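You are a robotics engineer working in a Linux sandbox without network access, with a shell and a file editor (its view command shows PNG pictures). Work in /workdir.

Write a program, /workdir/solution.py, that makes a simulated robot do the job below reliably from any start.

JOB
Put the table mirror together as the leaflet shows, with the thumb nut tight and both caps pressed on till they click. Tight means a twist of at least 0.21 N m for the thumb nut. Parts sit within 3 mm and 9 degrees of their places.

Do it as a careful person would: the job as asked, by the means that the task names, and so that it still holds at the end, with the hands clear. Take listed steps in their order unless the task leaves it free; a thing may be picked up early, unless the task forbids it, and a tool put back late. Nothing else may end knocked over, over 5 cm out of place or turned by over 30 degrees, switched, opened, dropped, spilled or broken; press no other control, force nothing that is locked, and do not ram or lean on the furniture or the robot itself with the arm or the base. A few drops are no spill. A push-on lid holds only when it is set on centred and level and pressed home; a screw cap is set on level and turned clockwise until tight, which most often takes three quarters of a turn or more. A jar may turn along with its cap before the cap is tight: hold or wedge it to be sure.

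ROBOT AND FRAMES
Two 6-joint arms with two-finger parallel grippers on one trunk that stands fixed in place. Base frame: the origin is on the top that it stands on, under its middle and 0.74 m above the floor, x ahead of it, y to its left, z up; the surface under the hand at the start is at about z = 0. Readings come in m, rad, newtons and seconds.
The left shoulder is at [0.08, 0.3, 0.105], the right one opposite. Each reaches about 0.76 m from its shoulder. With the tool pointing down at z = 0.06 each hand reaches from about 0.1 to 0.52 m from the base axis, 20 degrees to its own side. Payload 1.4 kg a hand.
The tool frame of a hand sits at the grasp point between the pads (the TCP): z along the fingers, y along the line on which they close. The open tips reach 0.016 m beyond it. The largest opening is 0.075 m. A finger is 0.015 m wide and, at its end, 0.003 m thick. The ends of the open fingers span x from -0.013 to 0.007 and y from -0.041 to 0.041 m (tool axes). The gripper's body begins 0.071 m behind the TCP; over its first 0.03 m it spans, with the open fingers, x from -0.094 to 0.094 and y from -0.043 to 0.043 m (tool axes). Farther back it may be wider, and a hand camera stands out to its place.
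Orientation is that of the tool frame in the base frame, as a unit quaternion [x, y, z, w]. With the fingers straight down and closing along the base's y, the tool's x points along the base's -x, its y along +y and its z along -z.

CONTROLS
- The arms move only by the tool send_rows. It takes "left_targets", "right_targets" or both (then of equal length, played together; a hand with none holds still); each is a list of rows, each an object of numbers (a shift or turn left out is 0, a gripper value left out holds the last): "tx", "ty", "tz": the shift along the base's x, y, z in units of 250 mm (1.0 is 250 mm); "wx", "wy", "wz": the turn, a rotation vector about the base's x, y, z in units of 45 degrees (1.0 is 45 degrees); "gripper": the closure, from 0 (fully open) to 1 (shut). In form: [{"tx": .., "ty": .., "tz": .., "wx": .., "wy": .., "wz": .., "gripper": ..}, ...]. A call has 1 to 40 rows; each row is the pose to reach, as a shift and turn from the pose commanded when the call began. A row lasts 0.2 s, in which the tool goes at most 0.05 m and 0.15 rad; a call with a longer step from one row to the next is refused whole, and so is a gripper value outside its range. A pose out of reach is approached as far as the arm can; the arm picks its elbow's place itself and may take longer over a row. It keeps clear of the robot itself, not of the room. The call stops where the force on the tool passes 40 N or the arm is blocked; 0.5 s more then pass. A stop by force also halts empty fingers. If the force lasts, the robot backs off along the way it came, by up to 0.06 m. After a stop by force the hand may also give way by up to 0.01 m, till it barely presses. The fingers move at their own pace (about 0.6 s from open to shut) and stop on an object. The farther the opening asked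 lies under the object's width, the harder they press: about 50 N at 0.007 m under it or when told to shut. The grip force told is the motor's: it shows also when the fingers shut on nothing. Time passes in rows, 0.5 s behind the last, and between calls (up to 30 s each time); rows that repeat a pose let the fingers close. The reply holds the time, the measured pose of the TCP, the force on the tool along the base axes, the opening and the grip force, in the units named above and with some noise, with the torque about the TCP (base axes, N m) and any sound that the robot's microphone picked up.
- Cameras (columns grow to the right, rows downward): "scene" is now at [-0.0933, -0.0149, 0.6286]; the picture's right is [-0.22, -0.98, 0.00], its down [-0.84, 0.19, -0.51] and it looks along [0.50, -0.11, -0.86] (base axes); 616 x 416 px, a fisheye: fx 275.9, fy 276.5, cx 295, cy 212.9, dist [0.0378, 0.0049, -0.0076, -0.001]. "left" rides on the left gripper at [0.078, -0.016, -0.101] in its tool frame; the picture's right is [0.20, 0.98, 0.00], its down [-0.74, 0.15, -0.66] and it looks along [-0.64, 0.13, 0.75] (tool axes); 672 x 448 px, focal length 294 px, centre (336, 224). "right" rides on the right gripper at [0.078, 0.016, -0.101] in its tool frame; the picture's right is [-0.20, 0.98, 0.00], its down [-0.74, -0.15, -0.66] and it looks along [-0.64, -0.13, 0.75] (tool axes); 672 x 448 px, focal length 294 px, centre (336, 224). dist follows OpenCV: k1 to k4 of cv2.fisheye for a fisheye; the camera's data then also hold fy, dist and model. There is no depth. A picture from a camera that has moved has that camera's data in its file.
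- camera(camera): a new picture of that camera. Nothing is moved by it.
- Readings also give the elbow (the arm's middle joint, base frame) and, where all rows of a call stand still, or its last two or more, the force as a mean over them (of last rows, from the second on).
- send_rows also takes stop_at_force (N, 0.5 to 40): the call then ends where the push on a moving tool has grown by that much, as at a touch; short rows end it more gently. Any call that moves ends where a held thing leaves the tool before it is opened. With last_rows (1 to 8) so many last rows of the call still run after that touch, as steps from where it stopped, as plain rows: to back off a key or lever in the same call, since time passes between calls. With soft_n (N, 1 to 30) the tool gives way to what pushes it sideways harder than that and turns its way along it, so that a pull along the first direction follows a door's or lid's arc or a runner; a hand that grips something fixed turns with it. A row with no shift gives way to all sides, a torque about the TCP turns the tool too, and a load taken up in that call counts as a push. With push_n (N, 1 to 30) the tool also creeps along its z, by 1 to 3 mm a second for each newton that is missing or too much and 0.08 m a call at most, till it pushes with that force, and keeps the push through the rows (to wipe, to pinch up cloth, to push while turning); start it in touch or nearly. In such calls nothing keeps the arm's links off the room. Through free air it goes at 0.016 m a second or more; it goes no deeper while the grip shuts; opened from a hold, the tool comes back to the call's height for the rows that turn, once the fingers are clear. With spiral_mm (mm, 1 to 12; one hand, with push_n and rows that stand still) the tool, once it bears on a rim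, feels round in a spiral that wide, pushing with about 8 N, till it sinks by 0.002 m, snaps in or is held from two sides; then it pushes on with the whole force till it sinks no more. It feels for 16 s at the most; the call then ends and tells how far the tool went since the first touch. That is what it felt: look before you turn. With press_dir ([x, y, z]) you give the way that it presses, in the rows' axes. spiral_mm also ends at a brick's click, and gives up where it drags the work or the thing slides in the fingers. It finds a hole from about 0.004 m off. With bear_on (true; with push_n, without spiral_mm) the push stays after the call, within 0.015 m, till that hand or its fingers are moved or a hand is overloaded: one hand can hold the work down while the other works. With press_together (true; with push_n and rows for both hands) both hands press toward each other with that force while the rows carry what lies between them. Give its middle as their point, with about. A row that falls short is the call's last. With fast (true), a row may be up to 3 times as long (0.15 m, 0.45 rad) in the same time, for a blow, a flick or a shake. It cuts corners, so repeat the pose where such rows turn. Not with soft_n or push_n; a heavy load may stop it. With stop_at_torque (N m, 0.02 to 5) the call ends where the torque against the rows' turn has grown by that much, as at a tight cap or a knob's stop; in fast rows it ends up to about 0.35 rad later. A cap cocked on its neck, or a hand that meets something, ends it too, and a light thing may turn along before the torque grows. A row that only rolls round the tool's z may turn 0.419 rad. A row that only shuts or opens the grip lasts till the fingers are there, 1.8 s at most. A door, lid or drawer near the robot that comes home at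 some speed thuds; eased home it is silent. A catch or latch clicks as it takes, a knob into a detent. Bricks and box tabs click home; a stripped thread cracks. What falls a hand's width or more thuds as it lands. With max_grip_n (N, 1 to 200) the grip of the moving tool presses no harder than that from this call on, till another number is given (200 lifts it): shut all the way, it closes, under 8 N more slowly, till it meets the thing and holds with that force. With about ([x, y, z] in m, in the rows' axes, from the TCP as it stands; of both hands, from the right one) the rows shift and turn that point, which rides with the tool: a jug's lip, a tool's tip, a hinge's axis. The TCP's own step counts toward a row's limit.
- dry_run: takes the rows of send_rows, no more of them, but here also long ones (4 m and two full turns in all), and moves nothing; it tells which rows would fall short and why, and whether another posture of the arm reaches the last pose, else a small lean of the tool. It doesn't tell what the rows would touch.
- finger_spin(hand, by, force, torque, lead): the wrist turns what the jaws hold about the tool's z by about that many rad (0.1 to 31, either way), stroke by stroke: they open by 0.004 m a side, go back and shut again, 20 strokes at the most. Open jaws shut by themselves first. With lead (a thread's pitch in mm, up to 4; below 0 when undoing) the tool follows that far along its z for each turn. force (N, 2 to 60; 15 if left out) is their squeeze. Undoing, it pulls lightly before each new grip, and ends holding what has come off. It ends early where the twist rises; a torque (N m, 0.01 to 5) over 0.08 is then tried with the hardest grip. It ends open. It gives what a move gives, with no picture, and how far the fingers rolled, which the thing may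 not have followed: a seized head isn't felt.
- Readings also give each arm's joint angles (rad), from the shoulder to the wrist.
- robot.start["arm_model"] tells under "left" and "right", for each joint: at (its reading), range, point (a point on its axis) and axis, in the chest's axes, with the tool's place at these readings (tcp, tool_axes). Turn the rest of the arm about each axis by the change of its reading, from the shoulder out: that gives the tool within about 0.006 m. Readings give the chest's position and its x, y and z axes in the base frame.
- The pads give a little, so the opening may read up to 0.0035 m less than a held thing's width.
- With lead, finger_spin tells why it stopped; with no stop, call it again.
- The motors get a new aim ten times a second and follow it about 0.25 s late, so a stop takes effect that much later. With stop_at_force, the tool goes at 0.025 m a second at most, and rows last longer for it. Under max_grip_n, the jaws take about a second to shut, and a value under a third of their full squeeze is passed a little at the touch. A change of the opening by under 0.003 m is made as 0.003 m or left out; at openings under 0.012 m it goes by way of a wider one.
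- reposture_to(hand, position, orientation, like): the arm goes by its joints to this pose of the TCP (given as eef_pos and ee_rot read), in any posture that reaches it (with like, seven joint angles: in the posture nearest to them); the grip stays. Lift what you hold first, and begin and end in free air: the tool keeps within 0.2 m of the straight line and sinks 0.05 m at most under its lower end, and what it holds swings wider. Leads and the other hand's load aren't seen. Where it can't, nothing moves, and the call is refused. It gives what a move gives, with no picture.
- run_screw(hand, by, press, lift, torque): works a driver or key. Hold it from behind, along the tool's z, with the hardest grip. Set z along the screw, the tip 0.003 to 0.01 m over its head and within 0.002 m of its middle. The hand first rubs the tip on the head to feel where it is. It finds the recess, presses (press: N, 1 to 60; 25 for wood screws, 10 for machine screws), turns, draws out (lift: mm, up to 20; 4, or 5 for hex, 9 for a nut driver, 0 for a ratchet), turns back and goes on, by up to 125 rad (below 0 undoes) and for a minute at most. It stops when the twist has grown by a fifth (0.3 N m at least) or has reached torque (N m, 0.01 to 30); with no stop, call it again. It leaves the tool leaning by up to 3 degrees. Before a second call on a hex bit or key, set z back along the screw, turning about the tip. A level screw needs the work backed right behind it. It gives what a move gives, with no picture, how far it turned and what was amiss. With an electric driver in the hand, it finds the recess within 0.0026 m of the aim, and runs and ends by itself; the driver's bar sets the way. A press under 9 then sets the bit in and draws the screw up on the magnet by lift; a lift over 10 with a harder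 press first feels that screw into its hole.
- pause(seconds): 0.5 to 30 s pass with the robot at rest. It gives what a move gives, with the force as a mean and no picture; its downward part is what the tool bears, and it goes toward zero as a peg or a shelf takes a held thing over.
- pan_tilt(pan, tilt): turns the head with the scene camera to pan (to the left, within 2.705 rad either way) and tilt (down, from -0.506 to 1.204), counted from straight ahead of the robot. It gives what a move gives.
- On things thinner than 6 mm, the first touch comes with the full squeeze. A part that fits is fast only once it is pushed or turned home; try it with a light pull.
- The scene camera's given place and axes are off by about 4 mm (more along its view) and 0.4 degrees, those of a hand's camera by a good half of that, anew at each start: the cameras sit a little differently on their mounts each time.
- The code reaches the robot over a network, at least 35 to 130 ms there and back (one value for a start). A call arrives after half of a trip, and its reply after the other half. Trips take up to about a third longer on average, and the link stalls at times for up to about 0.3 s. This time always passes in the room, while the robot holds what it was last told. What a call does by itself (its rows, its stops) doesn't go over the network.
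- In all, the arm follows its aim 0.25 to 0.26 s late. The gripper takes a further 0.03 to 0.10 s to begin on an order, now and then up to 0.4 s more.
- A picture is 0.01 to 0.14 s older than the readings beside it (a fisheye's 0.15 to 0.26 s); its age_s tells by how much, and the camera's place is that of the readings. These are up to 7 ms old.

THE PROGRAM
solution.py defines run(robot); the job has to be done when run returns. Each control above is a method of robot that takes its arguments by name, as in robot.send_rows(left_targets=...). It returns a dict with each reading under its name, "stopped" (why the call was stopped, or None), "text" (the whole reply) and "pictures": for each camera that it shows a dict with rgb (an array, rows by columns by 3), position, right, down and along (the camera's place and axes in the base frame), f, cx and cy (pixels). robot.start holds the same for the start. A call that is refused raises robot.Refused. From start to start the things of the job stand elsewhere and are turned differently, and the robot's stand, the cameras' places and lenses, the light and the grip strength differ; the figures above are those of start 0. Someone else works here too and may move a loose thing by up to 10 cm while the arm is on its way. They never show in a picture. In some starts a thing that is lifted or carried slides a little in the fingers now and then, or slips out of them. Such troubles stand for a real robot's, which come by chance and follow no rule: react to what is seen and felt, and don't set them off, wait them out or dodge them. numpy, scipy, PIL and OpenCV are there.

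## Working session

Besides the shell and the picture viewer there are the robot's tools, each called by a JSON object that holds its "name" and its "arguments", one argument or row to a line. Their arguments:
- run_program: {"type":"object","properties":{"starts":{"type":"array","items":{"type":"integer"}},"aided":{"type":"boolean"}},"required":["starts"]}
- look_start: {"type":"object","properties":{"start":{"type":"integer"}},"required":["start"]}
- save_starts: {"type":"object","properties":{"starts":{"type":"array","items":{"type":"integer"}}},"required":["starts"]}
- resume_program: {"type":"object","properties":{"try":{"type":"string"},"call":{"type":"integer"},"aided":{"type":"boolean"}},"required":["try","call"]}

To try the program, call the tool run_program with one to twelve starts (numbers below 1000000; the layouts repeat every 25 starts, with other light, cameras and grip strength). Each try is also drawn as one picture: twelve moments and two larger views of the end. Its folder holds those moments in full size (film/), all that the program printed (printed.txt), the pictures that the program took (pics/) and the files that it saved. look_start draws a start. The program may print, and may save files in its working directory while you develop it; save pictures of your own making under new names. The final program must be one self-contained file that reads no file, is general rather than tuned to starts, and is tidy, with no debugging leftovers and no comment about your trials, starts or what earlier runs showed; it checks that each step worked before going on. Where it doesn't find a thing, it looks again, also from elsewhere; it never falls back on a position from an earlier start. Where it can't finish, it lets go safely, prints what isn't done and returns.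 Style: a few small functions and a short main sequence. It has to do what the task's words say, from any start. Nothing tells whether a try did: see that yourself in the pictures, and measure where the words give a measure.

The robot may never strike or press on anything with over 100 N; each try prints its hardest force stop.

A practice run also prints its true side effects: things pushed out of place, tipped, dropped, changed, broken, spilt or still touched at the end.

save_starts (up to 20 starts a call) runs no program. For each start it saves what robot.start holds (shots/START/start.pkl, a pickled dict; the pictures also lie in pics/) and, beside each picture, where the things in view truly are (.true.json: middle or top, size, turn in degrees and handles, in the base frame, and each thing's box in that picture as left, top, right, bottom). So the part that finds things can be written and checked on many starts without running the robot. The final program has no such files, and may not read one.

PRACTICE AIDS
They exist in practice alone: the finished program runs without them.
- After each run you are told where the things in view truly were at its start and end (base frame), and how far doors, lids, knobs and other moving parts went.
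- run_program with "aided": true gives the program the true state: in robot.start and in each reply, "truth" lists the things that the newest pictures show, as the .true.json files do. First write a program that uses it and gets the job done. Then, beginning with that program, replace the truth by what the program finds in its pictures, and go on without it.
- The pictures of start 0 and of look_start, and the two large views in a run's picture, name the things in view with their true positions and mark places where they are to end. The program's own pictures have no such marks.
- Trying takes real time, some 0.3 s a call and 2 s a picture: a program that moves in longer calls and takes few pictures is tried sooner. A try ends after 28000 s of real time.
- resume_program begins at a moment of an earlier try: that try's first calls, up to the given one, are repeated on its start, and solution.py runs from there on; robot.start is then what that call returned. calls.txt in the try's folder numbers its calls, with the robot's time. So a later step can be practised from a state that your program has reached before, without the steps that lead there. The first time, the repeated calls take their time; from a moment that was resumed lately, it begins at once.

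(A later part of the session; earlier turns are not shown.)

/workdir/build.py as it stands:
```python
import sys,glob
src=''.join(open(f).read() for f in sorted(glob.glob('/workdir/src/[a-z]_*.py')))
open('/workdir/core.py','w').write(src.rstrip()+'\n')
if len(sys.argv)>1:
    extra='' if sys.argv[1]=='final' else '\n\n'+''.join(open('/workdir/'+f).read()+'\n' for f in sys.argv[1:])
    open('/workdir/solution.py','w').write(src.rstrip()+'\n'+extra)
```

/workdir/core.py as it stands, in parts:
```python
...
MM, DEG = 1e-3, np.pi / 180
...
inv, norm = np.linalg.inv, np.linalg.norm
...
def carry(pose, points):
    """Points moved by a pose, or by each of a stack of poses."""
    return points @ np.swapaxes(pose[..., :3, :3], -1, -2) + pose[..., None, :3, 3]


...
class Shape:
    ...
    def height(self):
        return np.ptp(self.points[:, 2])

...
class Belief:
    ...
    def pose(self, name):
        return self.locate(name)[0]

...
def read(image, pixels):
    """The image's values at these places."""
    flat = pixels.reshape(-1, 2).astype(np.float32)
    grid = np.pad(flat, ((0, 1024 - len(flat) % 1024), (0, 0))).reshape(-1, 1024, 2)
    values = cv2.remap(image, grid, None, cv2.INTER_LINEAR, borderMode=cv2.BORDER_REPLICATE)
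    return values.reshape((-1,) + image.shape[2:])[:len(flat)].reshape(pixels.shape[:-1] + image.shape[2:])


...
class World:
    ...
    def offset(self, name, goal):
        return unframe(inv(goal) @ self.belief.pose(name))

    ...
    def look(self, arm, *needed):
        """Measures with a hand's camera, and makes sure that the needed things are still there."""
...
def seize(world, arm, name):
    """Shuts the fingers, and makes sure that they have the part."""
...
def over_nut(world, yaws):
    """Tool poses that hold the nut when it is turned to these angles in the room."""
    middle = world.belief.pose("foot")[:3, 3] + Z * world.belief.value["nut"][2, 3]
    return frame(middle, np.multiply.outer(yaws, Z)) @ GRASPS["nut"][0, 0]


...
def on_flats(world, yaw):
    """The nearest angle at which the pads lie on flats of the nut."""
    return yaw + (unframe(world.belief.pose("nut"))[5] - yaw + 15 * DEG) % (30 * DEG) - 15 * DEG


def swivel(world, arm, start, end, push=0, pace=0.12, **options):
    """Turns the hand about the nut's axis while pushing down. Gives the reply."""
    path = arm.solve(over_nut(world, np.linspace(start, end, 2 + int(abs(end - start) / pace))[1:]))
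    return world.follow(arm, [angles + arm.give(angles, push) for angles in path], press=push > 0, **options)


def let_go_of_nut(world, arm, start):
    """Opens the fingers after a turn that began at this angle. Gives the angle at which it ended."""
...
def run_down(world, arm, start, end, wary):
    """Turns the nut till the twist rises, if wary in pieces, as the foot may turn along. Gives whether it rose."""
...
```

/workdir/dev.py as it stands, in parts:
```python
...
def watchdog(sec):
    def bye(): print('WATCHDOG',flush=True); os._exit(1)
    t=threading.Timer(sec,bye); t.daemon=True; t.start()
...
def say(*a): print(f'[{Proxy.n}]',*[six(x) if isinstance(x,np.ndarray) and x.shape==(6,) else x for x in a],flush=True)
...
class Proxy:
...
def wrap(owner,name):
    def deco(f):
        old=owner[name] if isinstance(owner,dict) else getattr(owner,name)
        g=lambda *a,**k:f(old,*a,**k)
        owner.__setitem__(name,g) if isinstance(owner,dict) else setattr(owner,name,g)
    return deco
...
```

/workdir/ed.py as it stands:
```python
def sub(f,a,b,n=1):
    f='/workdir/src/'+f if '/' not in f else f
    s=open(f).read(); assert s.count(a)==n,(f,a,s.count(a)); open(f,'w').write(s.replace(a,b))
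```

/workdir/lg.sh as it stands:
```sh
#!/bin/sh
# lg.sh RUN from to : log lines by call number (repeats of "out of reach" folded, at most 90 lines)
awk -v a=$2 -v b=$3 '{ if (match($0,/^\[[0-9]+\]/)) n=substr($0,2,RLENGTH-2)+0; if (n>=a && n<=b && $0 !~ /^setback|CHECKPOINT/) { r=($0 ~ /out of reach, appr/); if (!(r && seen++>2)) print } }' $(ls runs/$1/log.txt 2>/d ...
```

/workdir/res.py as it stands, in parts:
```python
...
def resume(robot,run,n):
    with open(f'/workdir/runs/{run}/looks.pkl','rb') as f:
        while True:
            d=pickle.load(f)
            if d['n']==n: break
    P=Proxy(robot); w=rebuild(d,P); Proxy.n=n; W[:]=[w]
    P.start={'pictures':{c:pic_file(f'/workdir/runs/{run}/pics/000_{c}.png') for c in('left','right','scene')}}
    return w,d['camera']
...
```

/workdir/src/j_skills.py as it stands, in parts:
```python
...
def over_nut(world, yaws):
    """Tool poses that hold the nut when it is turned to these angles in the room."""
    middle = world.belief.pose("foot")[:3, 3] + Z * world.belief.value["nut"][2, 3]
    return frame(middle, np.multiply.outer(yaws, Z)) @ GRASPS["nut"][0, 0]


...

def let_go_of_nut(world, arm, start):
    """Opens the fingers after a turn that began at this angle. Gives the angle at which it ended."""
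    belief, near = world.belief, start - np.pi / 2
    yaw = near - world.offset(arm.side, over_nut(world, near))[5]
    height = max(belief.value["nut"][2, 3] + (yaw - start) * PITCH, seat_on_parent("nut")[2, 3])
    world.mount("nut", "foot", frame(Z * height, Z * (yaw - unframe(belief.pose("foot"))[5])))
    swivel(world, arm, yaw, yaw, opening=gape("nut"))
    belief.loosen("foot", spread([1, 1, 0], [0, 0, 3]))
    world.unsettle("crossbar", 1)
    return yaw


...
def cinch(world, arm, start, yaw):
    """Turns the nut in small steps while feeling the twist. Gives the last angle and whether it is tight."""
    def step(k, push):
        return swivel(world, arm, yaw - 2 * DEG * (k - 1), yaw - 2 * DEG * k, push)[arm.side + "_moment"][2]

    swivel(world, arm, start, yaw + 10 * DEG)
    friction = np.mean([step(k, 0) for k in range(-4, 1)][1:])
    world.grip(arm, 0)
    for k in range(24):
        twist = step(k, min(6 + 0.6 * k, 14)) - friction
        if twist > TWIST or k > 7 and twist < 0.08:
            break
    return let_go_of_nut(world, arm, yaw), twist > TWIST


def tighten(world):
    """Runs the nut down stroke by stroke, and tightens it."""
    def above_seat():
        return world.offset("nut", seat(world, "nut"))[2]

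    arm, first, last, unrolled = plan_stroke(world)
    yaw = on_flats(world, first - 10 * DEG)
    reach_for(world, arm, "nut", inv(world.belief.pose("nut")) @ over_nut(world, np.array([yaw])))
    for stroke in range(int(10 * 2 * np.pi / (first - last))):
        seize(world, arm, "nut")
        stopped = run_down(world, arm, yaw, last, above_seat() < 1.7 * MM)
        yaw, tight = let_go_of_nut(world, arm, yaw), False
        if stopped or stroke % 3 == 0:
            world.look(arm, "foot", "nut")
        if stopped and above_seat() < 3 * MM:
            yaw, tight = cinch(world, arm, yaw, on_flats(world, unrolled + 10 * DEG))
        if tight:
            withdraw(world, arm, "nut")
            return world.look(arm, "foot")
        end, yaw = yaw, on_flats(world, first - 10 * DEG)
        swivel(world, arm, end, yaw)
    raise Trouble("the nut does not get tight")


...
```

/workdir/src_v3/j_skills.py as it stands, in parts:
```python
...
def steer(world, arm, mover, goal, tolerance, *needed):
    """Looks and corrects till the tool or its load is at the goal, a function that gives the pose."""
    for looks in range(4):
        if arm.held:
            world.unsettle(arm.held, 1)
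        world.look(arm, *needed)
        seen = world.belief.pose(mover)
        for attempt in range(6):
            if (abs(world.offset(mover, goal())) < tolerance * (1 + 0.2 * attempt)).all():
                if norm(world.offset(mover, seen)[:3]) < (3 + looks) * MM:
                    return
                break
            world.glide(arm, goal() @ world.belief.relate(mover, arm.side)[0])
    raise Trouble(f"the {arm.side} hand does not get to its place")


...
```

View /tmp/a.png

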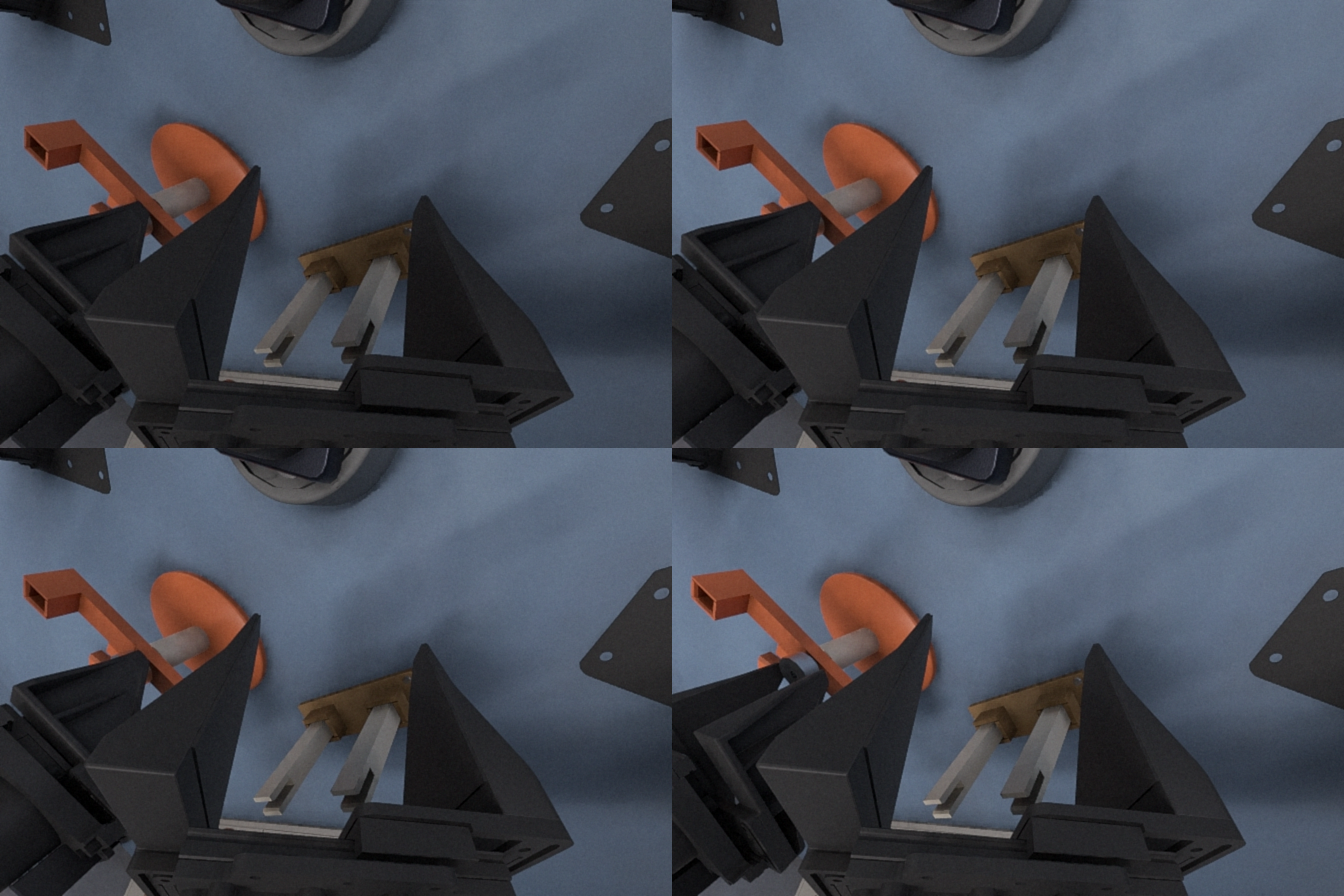

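```bash
cd /workdir && cat > X.py <<'E'
exec(open('/workdir/res.py').read())
def tr(tag):
    say(tag,' '.join(f"{t['name'].split()[-1][:3]} z{t['centre'][2]} y{t['yaw']:.0f}" for t in Proxy.truth or [] if t['name'].split()[-1] in('foot','nut','crossbar')))
def run(robot):
    watchdog(900); w,cam=resume(robot,'034_start278',238); arm=w.arms['right']; o=w.arms['left']
    w.look(arm,'foot','nut'); tr('start')
    first,last,unrolled=495*DEG,315*DEG,405*DEG
    yaw=last-w.offset(arm.side,over_nut(w,last))[5]
    def snap(tag):
        w.robot.camera(camera='right'); r=w.robot.last if hasattr(w.robot,'last') else {}
        T=w.belief.pose('right'); c=w.belief.pose('crossbar'); tips=carry(inv(c)@T,np.array([[0.002,s*arm.opening/2,0.0147] for s in(1,-1)]))*1e3
        tr(f"{tag} tip z {tips[:,2].round(1)-9.5} az {np.degrees(np.arctan2(tips[0,1],tips[0,0])):.0f} w{arm.opening*1e3:.0f} M{r['right_moment'][2]:.2f} F{r['right_ft_force'][2]:.0f}")
    @wrap(G,'swivel')
    def _(f,w,arm,start,end,*a,**k):
        r=f(w,arm,start,end,*a,**k); snap(f'sw {(end-start)/DEG:.0f} {a[:1]}'); return r
    for stroke in range(3):
        end,yaw=yaw,on_flats(w,first-10*DEG); swivel(w,arm,end,yaw)
        seize(w,arm,'nut'); snap('seized')
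        stopped=run_down(w,arm,yaw,last,True)
        yaw=let_go_of_nut(w,arm,yaw)
        if stopped: break
E
python build.py dev.py X.py
```

```text
(no output)
```

{"name": "resume_program", "arguments": {
  "try": "034_start278",
  "call": 238,
  "aided": true
}}

```text
start 278: the program ran to its end; ended at 569 s after 45 calls; force stops 0; side effects: none; picture: runs/037_start278/film.png
truly, at the start (base frame, m): mirror foot middle [0.345, -0.085, 0.044], turned 178.0 degrees; cream column middle [0.247, -0.16, 0.025], turned 121.0 degrees; crossbar middle [0.082, -0.091, 0.016], turned -117.0 degrees; forked post middle [0.172, 0.105, 0.059], turned -45.0 degrees; forked post middle [0.218, 0.059, 0.059], turned -45.0 degrees; round mirror middle [0.52, -0.243, 0.08], turned -45.0 degrees; thumb nut middle [0.52, -0.142, 0.008], turned -158.0 degrees; post cap middle [0.266, -0.218, 0.009], turned 152.0 degrees; post cap middle [0.307, -0.262, 0.009], turned 76.0 degrees; leaflet middle [0.573, 0.022, 0.133], turned -51.0 degrees
truly, at the end (base frame, m): mirror foot middle [0.192, -0.087, 0.044], turned 71.0 degrees; cream column middle [0.191, -0.087, 0.041], turned 65.0 degrees; crossbar middle [0.192, -0.087, 0.082], turned -117.0 degrees; forked post middle [0.172, 0.105, 0.059], turned -45.0 degrees; forked post middle [0.218, 0.059, 0.059], turned -45.0 degrees; round mirror middle [0.52, -0.243, 0.08], turned -45.0 degrees; thumb nut middle [0.192, -0.087, 0.083], turned 166.0 degrees; post cap middle [0.266, -0.218, 0.009], turned 152.0 degrees; post cap middle [0.307, -0.262, 0.009], turned 76.0 degrees; leaflet middle [0.573, 0.022, 0.133], turned -51.0 degrees
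 pos1 99/38 col 99/53 nut 93/234 cap2 80/26 cap1 94/19 | foo(10,4,-1 y1 t0/0) nut(10,4,0 y-0 t0/0)
[239] start foo z0.044 y75 cro z0.082 y-105 nut z0.084 y166
[241] sw 180 () tip z [4.9 4.6] az -13 w49 M-0.04 F1 foo z0.044 y75 cro z0.082 y-105 nut z0.084 y166
[243] seized tip z [5.1 4.6] az -13 w28 M-0.07 F1 foo z0.044 y75 cro z0.082 y-104 nut z0.084 y166
[245] sw 0 (8,) tip z [4.2 3.9] az -13 w28 M0.03 F13 foo z0.044 y75 cro z0.082 y-104 nut z0.084 y166
[247] sw -26 (8,) tip z [4.3 4.2] az -42 w28 M0.08 F6 foo z0.044 y75 cro z0.082 y-104 nut z0.084 y141
[249] sw -26 (8,) tip z [4.1 4. ] az -69 w28 M0.07 F5 foo z0.044 y75 cro z0.082 y-104 nut z0.084 y115
[251] sw -26 (8,) tip z [4. 4.] az -96 w28 M0.09 F7 foo z0.044 y75 cro z0.082 y-104 nut z0.084 y88
[253] sw -26 (8,) tip z [3.8 3.8] az -121 w28 M0.05 F8 foo z0.044 y75 cro z0.082 y-104 nut z0.084 y63
[255] sw -26 (8,) tip z [3.5 3.6] az -148 w28 M0.05 F8 foo z0.044 y75 cro z0.082 y-104 nut z0.084 y37
[257] sw -26 (8,) tip z [3.5 3.5] az -174 w28 M0.08 F8 foo z0.044 y75 cro z0.082 y-104 nut z0.084 y11
[259] sw -26 (8,) tip z [3.4 3.6] az 160 w28 M0.08 F8 foo z0.044 y75 cro z0.082 y-104 nut z0.084 y-14
[261] sw 0 () tip z [6.9 7. ] az 164 w49 M-0.02 F-0 foo z0.044 y75 cro z0.082 y-104 nut z0.084 y-14
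[261] stroke -180 z0.5 M 0.08 0.07 0.09 0.05 0.05 0.08 0.08
[263] sw 180 () tip z [1.4 1.7] az -14 w49 M-0.06 F2 foo z0.044 y75 cro z0.082 y-98 nut z0.084 y-14
[265] seized tip z [1.5 1.8] az -11 w28 M-0.01 F3 foo z0.044 y76 cro z0.082 y-99 nut z0.084 y-14
[267] sw 0 (8,) tip z [1.3 1.1] az -9 w28 M0.06 F8 foo z0.044 y76 cro z0.082 y-99 nut z0.084 y-14
[269] sw -26 (8,) tip z [1.7 1.6] az -39 w28 M0.05 F3 foo z0.044 y76 cro z0.082 y-99 nut z0.084 y-40
[271] sw -26 (8,) tip z [1.3 1.3] az -68 w28 M0.08 F3 foo z0.044 y76 cro z0.082 y-99 nut z0.084 y-66
[273] sw -26 (8,) tip z [1.2 1.1] az -94 w28 M0.05 F5 foo z0.044 y76 cro z0.082 y-99 nut z0.084 y-92
[275] sw -26 (8,) tip z [0.9 0.9] az -119 w28 M0.09 F6 foo z0.044 y76 cro z0.082 y-109 nut z0.084 y-118
[277] sw -26 (8,) tip z [1. 1.] az -145 w28 M0.07 F5 foo z0.044 y76 cro z0.082 y-112 nut z0.084 y-143
[279] sw -26 (8,) tip z [0.6 0.7] az -174 w28 M0.16 F6 foo z0.044 y75 cro z0.082 y-114 nut z0.084 y-169
[281] sw -26 (8,) tip z [0.9 0.8] az 149 w28 M0.25 F6 foo z0.044 y71 cro z0.082 y-119 nut z0.083 y166
[283] sw 0 () tip z [6.2 6.3] az 164 w49 M-0.03 F-3 foo z0.044 y71 cro z0.082 y-117 nut z0.083 y166
[283] stroke -180 z0.0 M 0.05 0.08 0.05 0.09 0.07 0.16 0.25
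```

```bash
cd /workdir && python - <<'E'
from ed import sub
sub('j_skills.py','''    """Tool poses that hold the nut when it is turned to these angles in the room."""
    middle = world.belief.pose("foot")[:3, 3] + Z * world.belief.value["nut"][2, 3]
''','''    """Tool poses that hold the nut, with the tips clear of the crossbar, when it is turned to these angles in the room."""
    middle = world.belief.pose("foot")[:3, 3] + Z * (world.belief.value["nut"][2, 3] + 2 * MM)
''')
sub('j_skills.py','''def let_go_of_nut(''','''def swivel_back(world, arm, start, end):
    """Turns the open hand back round the nut, and evens out its height."""
    swivel(world, arm, start, end)
    for _ in range(3):
        if abs(world.offset(arm.side, over_nut(world, end))[2]) > 1.3 * MM:
            swivel(world, arm, end, end)


def let_go_of_nut(''')
sub('j_skills.py','''    swivel(world, arm, start, yaw + 10 * DEG)
''','''    swivel_back(world, arm, start, yaw + 10 * DEG)
''')
sub('j_skills.py','''        swivel(world, arm, end, yaw)
    raise''','''        swivel_back(world, arm, end, yaw)
    raise''')
s=open('X.py').read()
s=s.replace("swivel(w,arm,end,yaw)","swivel_back(w,arm,end,yaw)").replace("if stopped: break","if stopped:\n            yaw,tight=cinch(w,arm,yaw,on_flats(w,unrolled+10*DEG))\n            if tight: break").replace("range(3):\n        end","range(4):\n        end")
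s=s.replace("; snap(f'sw {(end-start)/DEG:.0f} {a[:1]}'); return r","\n        CNT[0]+=1\n        if abs(end-start)>0.6 or end==start or CNT[0]%3==0: snap(f'sw {(end-start)/DEG:.0f} {a[:1]}')\n        return r").replace("def run(robot):","CNT=[0]\ndef run(robot):")
open('X.py','w').write(s)
E
python build.py dev.py X.py
```

```text
(no output)
```

{"name": "resume_program", "arguments": {
  "try": "034_start278",
  "call": 238,
  "aided": true
}}

```text
start 278: the program ran to its end; ended at 602 s after 71 calls; force stops 0; side effects: none; picture: runs/038_start278/film.png
truly, at the start (base frame, m): mirror foot middle [0.345, -0.085, 0.044], turned 178.0 degrees; cream column middle [0.247, -0.16, 0.025], turned 121.0 degrees; crossbar middle [0.082, -0.091, 0.016], turned -117.0 degrees; forked post middle [0.172, 0.105, 0.059], turned -45.0 degrees; forked post middle [0.218, 0.059, 0.059], turned -45.0 degrees; round mirror middle [0.52, -0.243, 0.08], turned -45.0 degrees; thumb nut middle [0.52, -0.142, 0.008], turned -158.0 degrees; post cap middle [0.266, -0.218, 0.009], turned 152.0 degrees; post cap middle [0.307, -0.262, 0.009], turned 76.0 degrees; leaflet middle [0.573, 0.022, 0.133], turned -51.0 degrees
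truly, at the end (base frame, m): mirror foot middle [0.189, -0.085, 0.044], turned 75.0 degrees; cream column middle [0.189, -0.085, 0.041], turned 72.0 degrees; crossbar middle [0.189, -0.085, 0.082], turned -105.0 degrees; forked post middle [0.172, 0.105, 0.059], turned -45.0 degrees; forked post middle [0.218, 0.059, 0.059], turned -45.0 degrees; round mirror middle [0.52, -0.243, 0.08], turned -45.0 degrees; thumb nut middle [0.189, -0.085, 0.083], turned 131.0 degrees; post cap middle [0.266, -0.218, 0.009], turned 152.0 degrees; post cap middle [0.307, -0.262, 0.009], turned 76.0 degrees; leaflet middle [0.573, 0.022, 0.133], turned -51.0 degrees
.084 y140
[251] sw -26 (8,) tip z [5. 5.] az -118 w28 M0.05 F7 foo z0.044 y75 cro z0.082 y-104 nut z0.084 y63
[255] sw -26 (8,) tip z [4.5 4.7] az 163 w28 M0.08 F7 foo z0.044 y75 cro z0.082 y-104 nut z0.084 y-14
[257] sw 0 () tip z [9.5 9.5] az 167 w49 M-0.04 F-1 foo z0.044 y75 cro z0.082 y-104 nut z0.084 y-14
[257] stroke -180 z0.5 M 0.09 0.06 0.03 0.05 0.06 0.03 0.08
[259] sw 180 () tip z [3.4 3.6] az -11 w49 M-0.03 F2 foo z0.044 y75 cro z0.082 y-104 nut z0.084 y-14
[261] sw 0 () tip z [7.  6.8] az -9 w49 M-0.01 F-2 foo z0.044 y75 cro z0.082 y-104 nut z0.084 y-14
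[263] seized tip z [7.3 7.2] az -3 w28 M0.01 F-0 foo z0.044 y75 cro z0.082 y-104 nut z0.084 y-14
[265] sw 0 (8,) tip z [6.8 6.7] az -7 w28 M0.07 F13 foo z0.044 y75 cro z0.082 y-104 nut z0.084 y-14
[268] sw -26 (8,) tip z [6.7 6.8] az -59 w28 M0.08 F7 foo z0.044 y75 cro z0.082 y-104 nut z0.084 y-65
[272] sw -26 (8,) tip z [6.1 6.1] az -136 w28 M0.04 F10 foo z0.044 y75 cro z0.082 y-105 nut z0.084 y-143
[276] sw 0 () tip z [7.  7.1] az 170 w49 M-0.03 F-1 foo z0.044 y75 cro z0.082 y-105 nut z0.083 y165
[276] stroke -181 z0.0 M 0.06 0.08 0.08 0.09 0.04 0.02 0.06
[278] sw 180 () tip z [5.2 5. ] az -14 w49 M-0.07 F0 foo z0.044 y75 cro z0.082 y-105 nut z0.083 y165
[280] sw 0 () tip z [6.9 7.1] az -9 w49 M0.00 F1 foo z0.044 y75 cro z0.082 y-105 nut z0.083 y165
[282] seized tip z [7. 7.] az -4 w28 M-0.05 F2 foo z0.044 y75 cro z0.082 y-105 nut z0.083 y165
[284] sw 0 (8,) tip z [6.4 6.4] az -7 w28 M-0.01 F14 foo z0.044 y75 cro z0.082 y-105 nut z0.083 y166
[285] send_rows STOP stopped in row 9 (right hand): the torque grew by the amount asked; the commanded pose is now the measured one
[287] sw 0 () tip z [6.3 6.2] az -34 w49 M-0.01 F-1 foo z0.044 y75 cro z0.082 y-105 nut z0.083 y142
[287] stroke -23 z-0.0 M 0.03
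[289] sw -50 () tip z [7. 7.] az -84 w49 M0.03 F-2 foo z0.044 y75 cro z0.082 y-105 nut z0.083 y142
[293] sw -2 (0,) tip z [6.3 6.4] az -90 w49 M0.05 F1 foo z0.044 y75 cro z0.082 y-105 nut z0.083 y142
[298] sw -2 (6.0,) tip z [6.7 6.7] az -94 w28 M-0.04 F12 foo z0.044 y75 cro z0.082 y-105 nut z0.083 y142
[302] sw -2 (7.8,) tip z [6.5 6.6] az -99 w28 M0.31 F14 foo z0.044 y75 cro z0.082 y-105 nut z0.083 y138
[306] sw -2 (9.6,) tip z [6.4 6.6] az -104 w28 M0.36 F15 foo z0.044 y75 cro z0.082 y-105 nut z0.083 y133
[309] sw 0 () tip z [5.  5.1] az -101 w49 M-0.01 F-1 foo z0.044 y75 cro z0.082 y-105 nut z0.083 y131
[309] stroke -12 z-0.0 M 0.03 0.03 0.04 0.05 0.0 0.05 -0.04 0.2 0.26 0.31 0.3 0.36 0.36 0.38
```

```bash
cd /workdir && python build.py && export OMP_NUM_THREADS=1 && (timeout 300 python mock.py "[3,14,19,20]" 2>&1 | tail -6); ./lg.sh 034_start280 130 222 180 70
```

```text
3 20s 390 MB 9 201 [200 -60 -90] 20.1 19.3|foo0|stay 18.0 18.0|col15|cro12|nut0|nut0|stay 13.5 13.5|pos115|pos215|[160 -40  75] 10.4 9.3|foo0|mir25|cap138|out|cap230|out
14 26s 393 MB 9 216 [120 -60 -90] 23.1 23.1|foo0|stay 21.7 21.7|col15|cro12|nut0|nut0|stay 17.4 17.4|pos125|pos215|stay 14.0 14.0|mir45|cap130|out|cap245r13|halfway|cap222|out
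19 20s 395 MB 9 193 [140 -40  90] 21.7 21.7|foo0|stay 20.4 20.4|col15|cro12|nut20|nut0|stay 11.7 11.7|pos115|pos225|stay 8.5 8.5|mir40|cap138|out|cap230|out
20 25s 398 MB 9 189 [200  60 -90] 20.0 17.5|foo0|stay 16.3 16.3|col15|cro12|nut0|nut0|stay 11.3 11.3|pos115|pos215|stay 7.9 7.9|mir25|cap122|out|cap230|out
[130] look r rac 87/35 foo 93/162 cap2 78/136 nut 88/194 cap1 93/90 | 
[132] look r !rac 70/31 p0.8 foo 85/70 cap2 96/126 nut 86/235 cap1 94/78 | 
[134] look r !rac 53/27 p0.8 foo 90/75 cap2 88/130 nut 90/236 cap1 95/75 | 
[134] steered right [0.8 0.5 0.0 -0.4 0.0 0.1] 3 calls
[134] at nut pitch 0 roll 0 up -1.0
[137] look r !rac 68/37 p0.8 foo 93/117 cap2 94/113 nut 72/169 cap1 94/100 | 
[137] in hand nut [-1.1 -0.0 0.3 0.1 -0.2 -0.0] w28.2
[139] look r cro 77/79 foo 91/150 col 88/57 nut 77/172 | 
[142] look r !cro 63/85 p0.9 foo 77/288 col 96/74 nut 83/169 | 
[144] look r cro 80/84 foo 93/290 col 92/73 nut 82/168 | 
[144] steered nut [0.5 -0.2 0.2 0.2 -0.1 -0.3] 6 calls
[146] lowered nut [-3.1 -0.3 17.4 -0.0 0.9 0.3]
[147] send_rows  the right tool went since the first touch: [-0.0007, 0.0003, 0.0003]
[148] look r cro 94/84 foo 92/288 col 96/69 nut 89/172 | 
[150] look r cro 86/83 foo 92/288 col 96/70 nut 90/170 | 
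[156] look r cro 75/86 foo 90/287 col 91/74 nut 93/174 | 
[159] look r cro 78/85 foo 91/287 col 94/72 nut 81/172 | 
[159] steered nut [0.4 0.1 -0.7 0.0 -0.0 0.3] 10 calls
[163] lowered nut [1.5 -1.7 10.5 0.1 0.7 0.4]
[164] send_rows  the right tool went since the first touch: [-0.0007, 0.0003, 0.0]
[165] look r cro 97/86 foo 91/294 col 96/70 nut 87/169 | 
[167] look r cro 93/86 foo 89/150 col 98/70 nut 90/168 | 
[173] look r cro 72/85 foo 77/288 col 94/74 nut 92/173 | 
[176] look r cro 87/85 foo 85/285 col 95/71 nut 76/170 | 
[176] steered nut [-0.0 0.5 0.9 0.2 0.0 0.0] 10 calls
[179] lowered nut [-0.6 -1.6 11.2 -0.4 0.4 -0.0]
[180] send_rows  the right tool went since the first touch: [-0.0008, 0.0003, 0.0002]
[181] look r cro 95/82 foo 90/296 col 97/68 nut 88/173 | 
[182] TROUBLE the nut does not go into its place @ fit_part>insert
[183] look s foo 95/50 cro 71/57 hol 90/74 !pos1 65/45 p0.9 !pos2 65/43 p0.9 col 82/18 cap1 87/24 cap2 96/37 | 
[185] look r cro 89/75 foo 99/275 col 89/69 nut 75/174 | 
[188] look r cro 68/87 foo 94/287 col 94/73 nut 82/172 | 
[191] look r cro 94/83 foo 98/287 col 96/71 nut 77/170 | 
[193] look r cro 94/85 foo 89/287 col 93/73 nut 77/167 | 
[193] steered nut [0.6 -0.6 -1.3 -0.0 0.1 -0.4] 9 calls
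[197] lowered nut [-0.3 -0.8 10.1 -0.2 0.9 0.4]
[198] send_rows  the right tool went since the first touch: [-0.0008, 0.0002, 0.0001]
[199] look r cro 95/83 foo 94/298 col 94/70 nut 90/170 | 
[201] look r cro 89/86 foo 93/297 col 92/70 nut 88/172 | 
[207] look r cro 88/86 foo 94/285 col 96/73 nut 80/171 | 
[207] steered nut [-0.4 0.5 -1.2 0.0 -0.1 -0.0] 7 calls
[211] lowered nut [0.7 -0.0 5.0 0.3 0.2 -0.6]
[214] look r cro 91/77 foo 99/258 col 97/58 nut 98/198 cap2 82/35 | 
[214] released nut foot [-0.2 0.3 -0.6 -1.0 -0.0 -0.3]
[217] look l cro 97/80 foo 91/260 col 92/57 nut 99/206 cap1 86/24 | 
[219] look l cro 92/86 foo 90/287 col 92/76 nut 91/242 | 
[222] look l cro 95/85 foo 96/290 col 99/75 nut 92/237 | 
```

```bash
cd /workdir && python build.py dev.py
```

```text
(no output)
```

{"name": "run_program", "arguments": {
  "starts": [319,320,324,314,305,303,301,304,310,321,316,312]
}}

```text
start 319: the program ran to its end; ended at 934 s after 476 calls; force stops 0; side effects: none; picture: runs/039_start319/film.png
truly, at the start (base frame, m): mirror foot middle [0.352, -0.12, 0.044], turned 55.0 degrees; cream column middle [0.358, -0.277, 0.025], turned -145.0 degrees; crossbar middle [0.146, 0.078, 0.016], turned -35.0 degrees; forked post middle [0.243, 0.105, 0.059], turned -45.0 degrees; forked post middle [0.289, 0.059, 0.059], turned -45.0 degrees; round mirror middle [0.591, -0.243, 0.08], turned -45.0 degrees; thumb nut middle [0.55, -0.106, 0.008], turned 52.0 degrees; post cap middle [0.531, -0.058, 0.009], turned 132.0 degrees; post cap middle [0.413, -0.327, 0.009], turned 85.0 degrees; leaflet middle [0.571, 0.095, 0.133], turned -44.0 degrees
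truly, at the end (base frame, m): mirror foot middle [0.133, -0.04, 0.044], turned 86.0 degrees; cream column middle [0.132, -0.04, 0.041], turned -66.0 degrees; crossbar middle [0.133, -0.04, 0.082], turned -95.0 degrees; forked post middle [0.126, -0.12, 0.127], turned -95.0 degrees; forked post middle [0.139, 0.04, 0.127], turned -95.0 degrees; round mirror middle [0.133, -0.04, 0.162], turned 85.0 degrees; thumb nut middle [0.133, -0.04, 0.083], turned 56.0 degrees; post cap middle [0.139, 0.04, 0.179], turned 85.0 degrees; post cap middle [0.126, -0.12, 0.179], turned 175.0 degrees; leaflet middle [0.571, 0.095, 0.133], turned -44.0 degrees
[424] TROUBLE the cap 2 is not where it should be 
the mirror is assembled
[476] end 1322s cpu 141

start 320: the program ran to its end; ended at 872 s after 430 calls; force stops 0; side effects: none; picture: runs/039_start320/film.png
truly, at the start (base frame, m): mirror foot middle [0.166, 0.056, 0.044], turned -36.0 degrees; cream column middle [0.294, 0.161, 0.025], turned 72.0 degrees; crossbar middle [0.521, 0.226, 0.016], turned -51.0 degrees; forked post middle [0.396, 0.153, 0.059], turned -90.0 degrees; forked post middle [0.396, 0.087, 0.059], turned -90.0 degrees; round mirror middle [0.396, -0.34, 0.08], turned -90.0 degrees; thumb nut middle [0.435, -0.02, 0.008], turned 141.0 degrees; post cap middle [0.325, -0.195, 0.009], turned 68.0 degrees; post cap middle [0.138, -0.078, 0.009], turned -163.0 degrees; leaflet middle [0.598, -0.125, 0.133], turned -89.0 degrees
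truly, at the end (base frame, m): mirror foot middle [0.206, 0.042, 0.044], turned -75.0 degrees; cream column middle [0.206, 0.042, 0.041], turned 48.0 degrees; crossbar middle [0.206, 0.042, 0.082], turned -76.0 degrees; forked post middle [0.187, 0.119, 0.127], turned -76.0 degrees; forked post middle [0.225, -0.036, 0.127], turned -76.0 degrees; round mirror middle [0.206, 0.041, 0.162], turned 104.0 degrees; thumb nut middle [0.206, 0.042, 0.083], turned 120.0 degrees; post cap middle [0.225, -0.036, 0.179], turned -166.0 degrees; post cap middle [0.187, 0.119, 0.179], turned -166.0 degrees; leaflet middle [0.598, -0.125, 0.133], turned -89.0 degrees
[108] TROUBLE the crossbar has slipped out of the fingers 
the mirror is assembled
[430] end 1212s cpu 126

start 324: the program ran to its end; ended at 944 s after 465 calls; force stops 0; side effects: none; picture: runs/039_start324/film.png
truly, at the start (base frame, m): mirror foot middle [0.409, -0.045, 0.044], turned -133.0 degrees; cream column middle [0.322, 0.138, 0.025], turned 137.0 degrees; crossbar middle [0.218, -0.225, 0.016], turned 79.0 degrees; forked post middle [0.243, 0.105, 0.059], turned -45.0 degrees; forked post middle [0.289, 0.059, 0.059], turned -45.0 degrees; round mirror middle [0.591, -0.243, 0.08], turned -45.0 degrees; thumb nut middle [0.463, -0.257, 0.008], turned 89.0 degrees; post cap middle [0.305, -0.135, 0.009], turned 53.0 degrees; post cap middle [0.377, -0.251, 0.009], turned 150.0 degrees; leaflet middle [0.601, 0.088, 0.133], turned -44.0 degrees
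truly, at the end (base frame, m): mirror foot middle [0.138, -0.02, 0.044], turned 90.0 degrees; cream column middle [0.138, -0.02, 0.041], turned 72.0 degrees; crossbar middle [0.138, -0.02, 0.082], turned 90.0 degrees; forked post middle [0.138, 0.06, 0.127], turned -90.0 degrees; forked post middle [0.138, -0.1, 0.127], turned -90.0 degrees; round mirror middle [0.138, -0.02, 0.162], turned 90.0 degrees; thumb nut middle [0.138, -0.02, 0.083], turned -58.0 degrees; post cap middle [0.138, 0.06, 0.179], turned 0.0 degrees; post cap middle [0.138, -0.1, 0.179], turned -90.0 degrees; leaflet middle [0.601, 0.088, 0.133], turned -44.0 degrees
[105] TROUBLE the crossbar is not where it should be 
the mirror is assembled
[465] end 1357s cpu 137

start 314: the program ran to its end; ended at 1118 s after 546 calls; force stops 0; side effects: none; picture: runs/039_start314/film.png
truly, at the start (base frame, m): mirror foot middle [0.38, -0.141, 0.044], turned 89.0 degrees; cream column middle [0.203, -0.088, 0.025], turned -103.0 degrees; crossbar middle [0.216, 0.032, 0.016], turned -36.0 degrees; forked post middle [0.278, 0.07, 0.059], turned -45.0 degrees; forked post middle [0.325, 0.023, 0.059], turned -45.0 degrees; round mirror middle [0.626, -0.279, 0.08], turned -45.0 degrees; thumb nut middle [0.486, -0.252, 0.008], turned 161.0 degrees; post cap middle [0.416, -0.291, 0.009], turned -132.0 degrees; leaflet middle [0.572, 0.101, 0.133], turned -47.0 degrees
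truly, at the end (base frame, m): mirror foot middle [0.118, -0.064, 0.044], turned 89.0 degrees; cream column middle [0.118, -0.063, 0.041], turned -117.0 degrees; crossbar middle [0.119, -0.064, 0.082], turned -91.0 degrees; forked post middle [0.12, 0.016, 0.127], turned -91.0 degrees; forked post middle [0.117, -0.144, 0.127], turned -91.0 degrees; round mirror middle [0.119, -0.064, 0.162], turned 89.0 degrees; thumb nut middle [0.118, -0.064, 0.083], turned 94.0 degrees; post cap middle [0.117, -0.144, 0.179], turned -91.0 degrees; post cap middle [0.12, 0.016, 0.179], turned 88.0 degrees; leaflet middle [0.572, 0.101, 0.133], turned -47.0 degrees
[476] TROUBLE no free way to the cap 2 
[486] TROUBLE the right hand is blocked 
the mirror is assembled
[546] end 1545s cpu 183

start 305: the program ran to its end; ended at 801 s after 410 calls; force stops 0; side effects: none; picture: runs/039_start305/film.png
truly, at the start (base frame, m): mirror foot middle [0.315, 0.068, 0.044], turned 157.0 degrees; cream column middle [0.457, 0.033, 0.025], turned 91.0 degrees; crossbar middle [0.21, 0.377, 0.016], turned 160.0 degrees; forked post middle [0.391, 0.253, 0.059], turned -90.0 degrees; forked post middle [0.396, 0.187, 0.059], turned -90.0 degrees; round mirror middle [0.396, -0.24, 0.08], turned -90.0 degrees; thumb nut middle [0.348, -0.072, 0.008], turned 11.0 degrees; post cap middle [0.323, -0.126, 0.009], turned -134.0 degrees; post cap middle [0.194, 0.116, 0.009], turned -33.0 degrees; leaflet middle [0.636, 0.029, 0.133], turned -92.0 degrees
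truly, at the end (base frame, m): mirror foot middle [0.142, -0.018, 0.044], turned 88.0 degrees; cream column middle [0.142, -0.018, 0.041], turned 61.0 degrees; crossbar middle [0.142, -0.018, 0.082], turned 88.0 degrees; forked post middle [0.145, 0.062, 0.127], turned -92.0 degrees; forked post middle [0.139, -0.098, 0.127], turned -92.0 degrees; round mirror middle [0.142, -0.018, 0.162], turned -92.0 degrees; thumb nut middle [0.142, -0.018, 0.083], turned -154.0 degrees; post cap middle [0.139, -0.098, 0.179], turned -92.0 degrees; post cap middle [0.145, 0.062, 0.179], turned -92.0 degrees
the mirror is assembled
[410] end 1148s cpu 103

start 303: the program ran to its end; ended at 495 s after 134 calls; force stops 0; side effects: none; picture: runs/039_start303/film.png
truly, at the start (base frame, m): mirror foot middle [0.345, -0.085, 0.044], turned 178.0 degrees; cream column middle [0.247, -0.16, 0.025], turned 121.0 degrees; crossbar middle [0.082, -0.091, 0.016], turned -117.0 degrees; forked post middle [0.172, 0.105, 0.059], turned -45.0 degrees; forked post middle [0.218, 0.059, 0.059], turned -45.0 degrees; round mirror middle [0.52, -0.243, 0.08], turned -45.0 degrees; thumb nut middle [0.52, -0.142, 0.008], turned -158.0 degrees; post cap middle [0.266, -0.218, 0.009], turned 152.0 degrees; post cap middle [0.307, -0.262, 0.009], turned 76.0 degrees; leaflet middle [0.573, 0.022, 0.133], turned -51.0 degrees
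truly, at the end (base frame, m): mirror foot middle [0.345, -0.085, 0.044], turned 178.0 degrees; cream column middle [0.247, -0.16, 0.025], turned 121.0 degrees; crossbar middle [0.082, -0.091, 0.016], turned -117.0 degrees; forked post middle [0.172, 0.105, 0.059], turned -45.0 degrees; forked post middle [0.218, 0.059, 0.059], turned -45.0 degrees; round mirror middle [0.52, -0.243, 0.08], turned -45.0 degrees; thumb nut middle [0.52, -0.142, 0.008], turned -158.0 degrees; post cap middle [0.266, -0.218, 0.009], turned 152.0 degrees; post cap middle [0.307, -0.262, 0.009], turned 76.0 degrees; leaflet middle [0.573, 0.022, 0.133], turned -51.0 degrees
[75] TROUBLE not found: nut 
[119] TROUBLE not found: nut 
[122] TROUBLE no free way for the right arm 
[125] TROUBLE no free way for the right arm 
[128] TROUBLE no free way for the right arm 
[131] TROUBLE no free way for the right arm 
[134] TROUBLE no free way for the right arm 
not done: foot, column, crossbar, nut, post 1, post 2, mirror, cap 1, cap 2
[134] end 717s cpu 195

start 301: the program ran to its end; ended at 838 s after 413 calls; force stops 0; side effects: none; picture: runs/039_start301/film.png
truly, at the start (base frame, m): mirror foot middle [0.294, -0.17, 0.044], turned -162.0 degrees; cream column middle [0.106, 0.026, 0.025], turned 3.0 degrees; crossbar middle [0.342, 0.057, 0.016], turned -43.0 degrees; forked post middle [0.172, 0.105, 0.059], turned -45.0 degrees; forked post middle [0.218, 0.059, 0.059], turned -45.0 degrees; round mirror middle [0.52, -0.243, 0.08], turned -45.0 degrees; thumb nut middle [0.236, -0.054, 0.008], turned 114.0 degrees; post cap middle [0.126, -0.183, 0.009], turned 119.0 degrees; post cap middle [0.466, -0.1, 0.009], turned -129.0 degrees; leaflet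 middle [0.561, 0.031, 0.133], turned -46.0 degrees
truly, at the end (base frame, m): mirror foot middle [0.3, -0.098, 0.044], turned -112.0 degrees; cream column middle [0.3, -0.098, 0.041], turned -129.0 degrees; crossbar middle [0.3, -0.098, 0.082], turned -112.0 degrees; forked post middle [0.27, -0.172, 0.127], turned -112.0 degrees; forked post middle [0.33, -0.024, 0.127], turned 68.0 degrees; round mirror middle [0.3, -0.098, 0.162], turned 68.0 degrees; thumb nut middle [0.3, -0.098, 0.083], turned -151.0 degrees; post cap middle [0.33, -0.024, 0.179], turned 158.0 degrees; post cap middle [0.27, -0.172, 0.179], turned -112.0 degrees; leaflet middle [0.561, 0.031, 0.133], turned -46.0 degrees
the mirror is assembled
[413] end 1171s cpu 118

start 304: the program ran to its end; ended at 842 s after 430 calls; force stops 0; side effects: none; picture: runs/039_start304/film.png
truly, at the start (base frame, m): mirror foot middle [0.234, -0.112, 0.044], turned 78.0 degrees; cream column middle [0.345, -0.104, 0.025], turned 134.0 degrees; crossbar middle [0.207, 0.216, 0.016], turned -30.0 degrees; forked post middle [0.396, 0.253, 0.059], turned -90.0 degrees; forked post middle [0.396, 0.187, 0.059], turned -90.0 degrees; round mirror middle [0.396, -0.24, 0.08], turned -90.0 degrees; thumb nut middle [0.336, -0.35, 0.008], turned -13.0 degrees; post cap middle [0.23, 0.0, 0.009], turned -173.0 degrees; post cap middle [0.405, 0.114, 0.009], turned -20.0 degrees; leaflet middle [0.611, -0.103, 0.133], turned -84.0 degrees
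truly, at the end (base frame, m): mirror foot middle [0.144, 0.022, 0.044], turned 89.0 degrees; cream column middle [0.145, 0.021, 0.041], turned -177.0 degrees; crossbar middle [0.145, 0.021, 0.082], turned -91.0 degrees; forked post middle [0.146, 0.101, 0.127], turned -91.0 degrees; forked post middle [0.143, -0.059, 0.127], turned -91.0 degrees; round mirror middle [0.145, 0.021, 0.162], turned -91.0 degrees; thumb nut middle [0.144, 0.022, 0.083], turned -121.0 degrees; post cap middle [0.143, -0.059, 0.179], turned 180.0 degrees; post cap middle [0.146, 0.101, 0.179], turned -91.0 degrees; leaflet middle [0.611, -0.103, 0.133], turned -84.0 degrees
the mirror is assembled
[430] end 1235s cpu 117

start 310: the program ran to its end; ended at 846 s after 407 calls; force stops 0; side effects: none; picture: runs/039_start310/film.png
truly, at the start (base frame, m): mirror foot middle [0.31, -0.086, 0.044], turned -35.0 degrees; cream column middle [0.192, 0.212, 0.025], turned 80.0 degrees; crossbar middle [0.236, 0.303, 0.016], turned 179.0 degrees; forked post middle [0.346, 0.203, 0.059], turned -90.0 degrees; forked post middle [0.346, 0.137, 0.059], turned -90.0 degrees; round mirror middle [0.346, -0.29, 0.08], turned -90.0 degrees; thumb nut middle [0.491, -0.293, 0.008], turned 65.0 degrees; post cap middle [0.223, -0.325, 0.009], turned 114.0 degrees; post cap middle [0.178, 0.037, 0.009], turned -120.0 degrees; leaflet middle [0.542, -0.026, 0.133], turned -88.0 degrees
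truly, at the end (base frame, m): mirror foot middle [0.221, -0.037, 0.044], turned 59.0 degrees; cream column middle [0.222, -0.037, 0.041], turned -41.0 degrees; crossbar middle [0.221, -0.037, 0.082], turned -122.0 degrees; forked post middle [0.263, 0.031, 0.127], turned -122.0 degrees; forked post middle [0.179, -0.105, 0.127], turned -122.0 degrees; round mirror middle [0.221, -0.037, 0.162], turned -122.0 degrees; thumb nut middle [0.221, -0.037, 0.083], turned 38.0 degrees; post cap middle [0.179, -0.105, 0.179], turned -122.0 degrees; post cap middle [0.263, 0.031, 0.179], turned 148.0 degrees; leaflet middle [0.542, -0.026, 0.133], turned -88.0 degrees
the mirror is assembled
[407] end 1187s cpu 116

start 321: the program ran to its end; ended at 853 s after 430 calls; force stops 0; side effects: none; picture: runs/039_start321/film.png
truly, at the start (base frame, m): mirror foot middle [0.31, -0.101, 0.044], turned 140.0 degrees; cream column middle [0.442, -0.025, 0.025], turned -140.0 degrees; crossbar middle [0.239, 0.196, 0.016], turned 69.0 degrees; forked post middle [0.396, 0.153, 0.059], turned -90.0 degrees; forked post middle [0.396, 0.087, 0.059], turned -90.0 degrees; round mirror middle [0.396, -0.34, 0.08], turned -90.0 degrees; thumb nut middle [0.447, -0.206, 0.008], turned -148.0 degrees; post cap middle [0.185, -0.06, 0.009], turned 29.0 degrees; leaflet middle [0.624, -0.094, 0.133], turned -90.0 degrees
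truly, at the end (base frame, m): mirror foot middle [0.139, 0.042, 0.044], turned 88.0 degrees; cream column middle [0.139, 0.042, 0.041], turned -125.0 degrees; crossbar middle [0.139, 0.042, 0.082], turned 87.0 degrees; forked post middle [0.135, -0.037, 0.127], turned -92.0 degrees; forked post middle [0.143, 0.122, 0.127], turned -93.0 degrees; round mirror middle [0.139, 0.043, 0.162], turned 87.0 degrees; thumb nut middle [0.139, 0.042, 0.083], turned 61.0 degrees; post cap middle [0.135, -0.037, 0.179], turned -2.0 degrees; post cap middle [0.143, 0.122, 0.179], turned 88.0 degrees
the mirror is assembled
[430] end 1192s cpu 117

start 316: the program ran to its end; ended at 1108 s after 534 calls; force stops 0; side effects: none; picture: runs/039_start316/film.png
truly, at the start (base frame, m): mirror foot middle [0.328, -0.223, 0.044], turned -54.0 degrees; cream column middle [0.351, -0.105, 0.025], turned 82.0 degrees; crossbar middle [0.159, -0.24, 0.016], turned 124.0 degrees; forked post middle [0.207, -0.001, 0.059], turned -45.0 degrees; forked post middle [0.254, -0.047, 0.059], turned -45.0 degrees; round mirror middle [0.556, -0.349, 0.08], turned -45.0 degrees; post cap middle [0.457, -0.126, 0.009], turned -131.0 degrees; post cap middle [0.396, -0.381, 0.009], turned 169.0 degrees; leaflet middle [0.562, -0.035, 0.133], turned -43.0 degrees
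truly, at the end (base frame, m): mirror foot middle [0.103, -0.076, 0.044], turned -119.0 degrees; cream column middle [0.103, -0.076, 0.041], turned 112.0 degrees; crossbar middle [0.103, -0.076, 0.082], turned 61.0 degrees; forked post middle [0.064, -0.146, 0.127], turned -119.0 degrees; forked post middle [0.142, -0.006, 0.127], turned -120.0 degrees; round mirror middle [0.103, -0.076, 0.162], turned 61.0 degrees; thumb nut middle [0.103, -0.076, 0.083], turned -87.0 degrees; post cap middle [0.142, -0.006, 0.179], turned 150.0 degrees; post cap middle [0.063, -0.146, 0.179], turned -119.0 degrees; leaflet middle [0.562, -0.035, 0.133], turned -43.0 degrees
the mirror is assembled
[534] end 1515s cpu 159

start 312: the program ran to its end; ended at 940 s after 459 calls; force stops 0; side effects: none; picture: runs/039_start312/film.png
truly, at the start (base frame, m): mirror foot middle [0.433, -0.322, 0.044], turned 78.0 degrees; cream column middle [0.122, -0.021, 0.025], turned 166.0 degrees; crossbar middle [0.386, 0.059, 0.016], turned -62.0 degrees; forked post middle [0.243, 0.105, 0.059], turned -45.0 degrees; forked post middle [0.289, 0.059, 0.059], turned -45.0 degrees; round mirror middle [0.591, -0.243, 0.08], turned -45.0 degrees; thumb nut middle [0.63, -0.192, 0.008], turned -99.0 degrees; post cap middle [0.457, -0.163, 0.009], turned 144.0 degrees; post cap middle [0.313, -0.084, 0.009], turned 10.0 degrees; leaflet middle [0.577, 0.097, 0.133], turned -45.0 degrees
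truly, at the end (base frame, m): mirror foot middle [0.197, -0.061, 0.044], turned 88.0 degrees; cream column middle [0.198, -0.062, 0.041], turned 159.0 degrees; crossbar middle [0.198, -0.061, 0.082], turned -93.0 degrees; forked post middle [0.201, 0.019, 0.127], turned -93.0 degrees; forked post middle [0.194, -0.141, 0.127], turned -93.0 degrees; round mirror middle [0.197, -0.061, 0.162], turned 87.0 degrees; thumb nut middle [0.197, -0.061, 0.083], turned 173.0 degrees; post cap middle [0.194, -0.141, 0.179], turned 178.0 degrees; post cap middle [0.202, 0.027, 0.009], turned -1.0 degrees; leaflet middle [0.577, 0.097, 0.133], turned -45.0 degrees
[449] TROUBLE the cap 2 is not where it should be 
[454] TROUBLE the cap 2 is out of reach 
[455] TROUBLE the cap 2 is out of reach 
[456] TROUBLE the cap 2 is out of reach 
[457] TROUBLE the cap 2 is out of reach 
[458] TROUBLE the cap 2 is out of reach 
not done: cap 2
[459] end 1319s cpu 142
```

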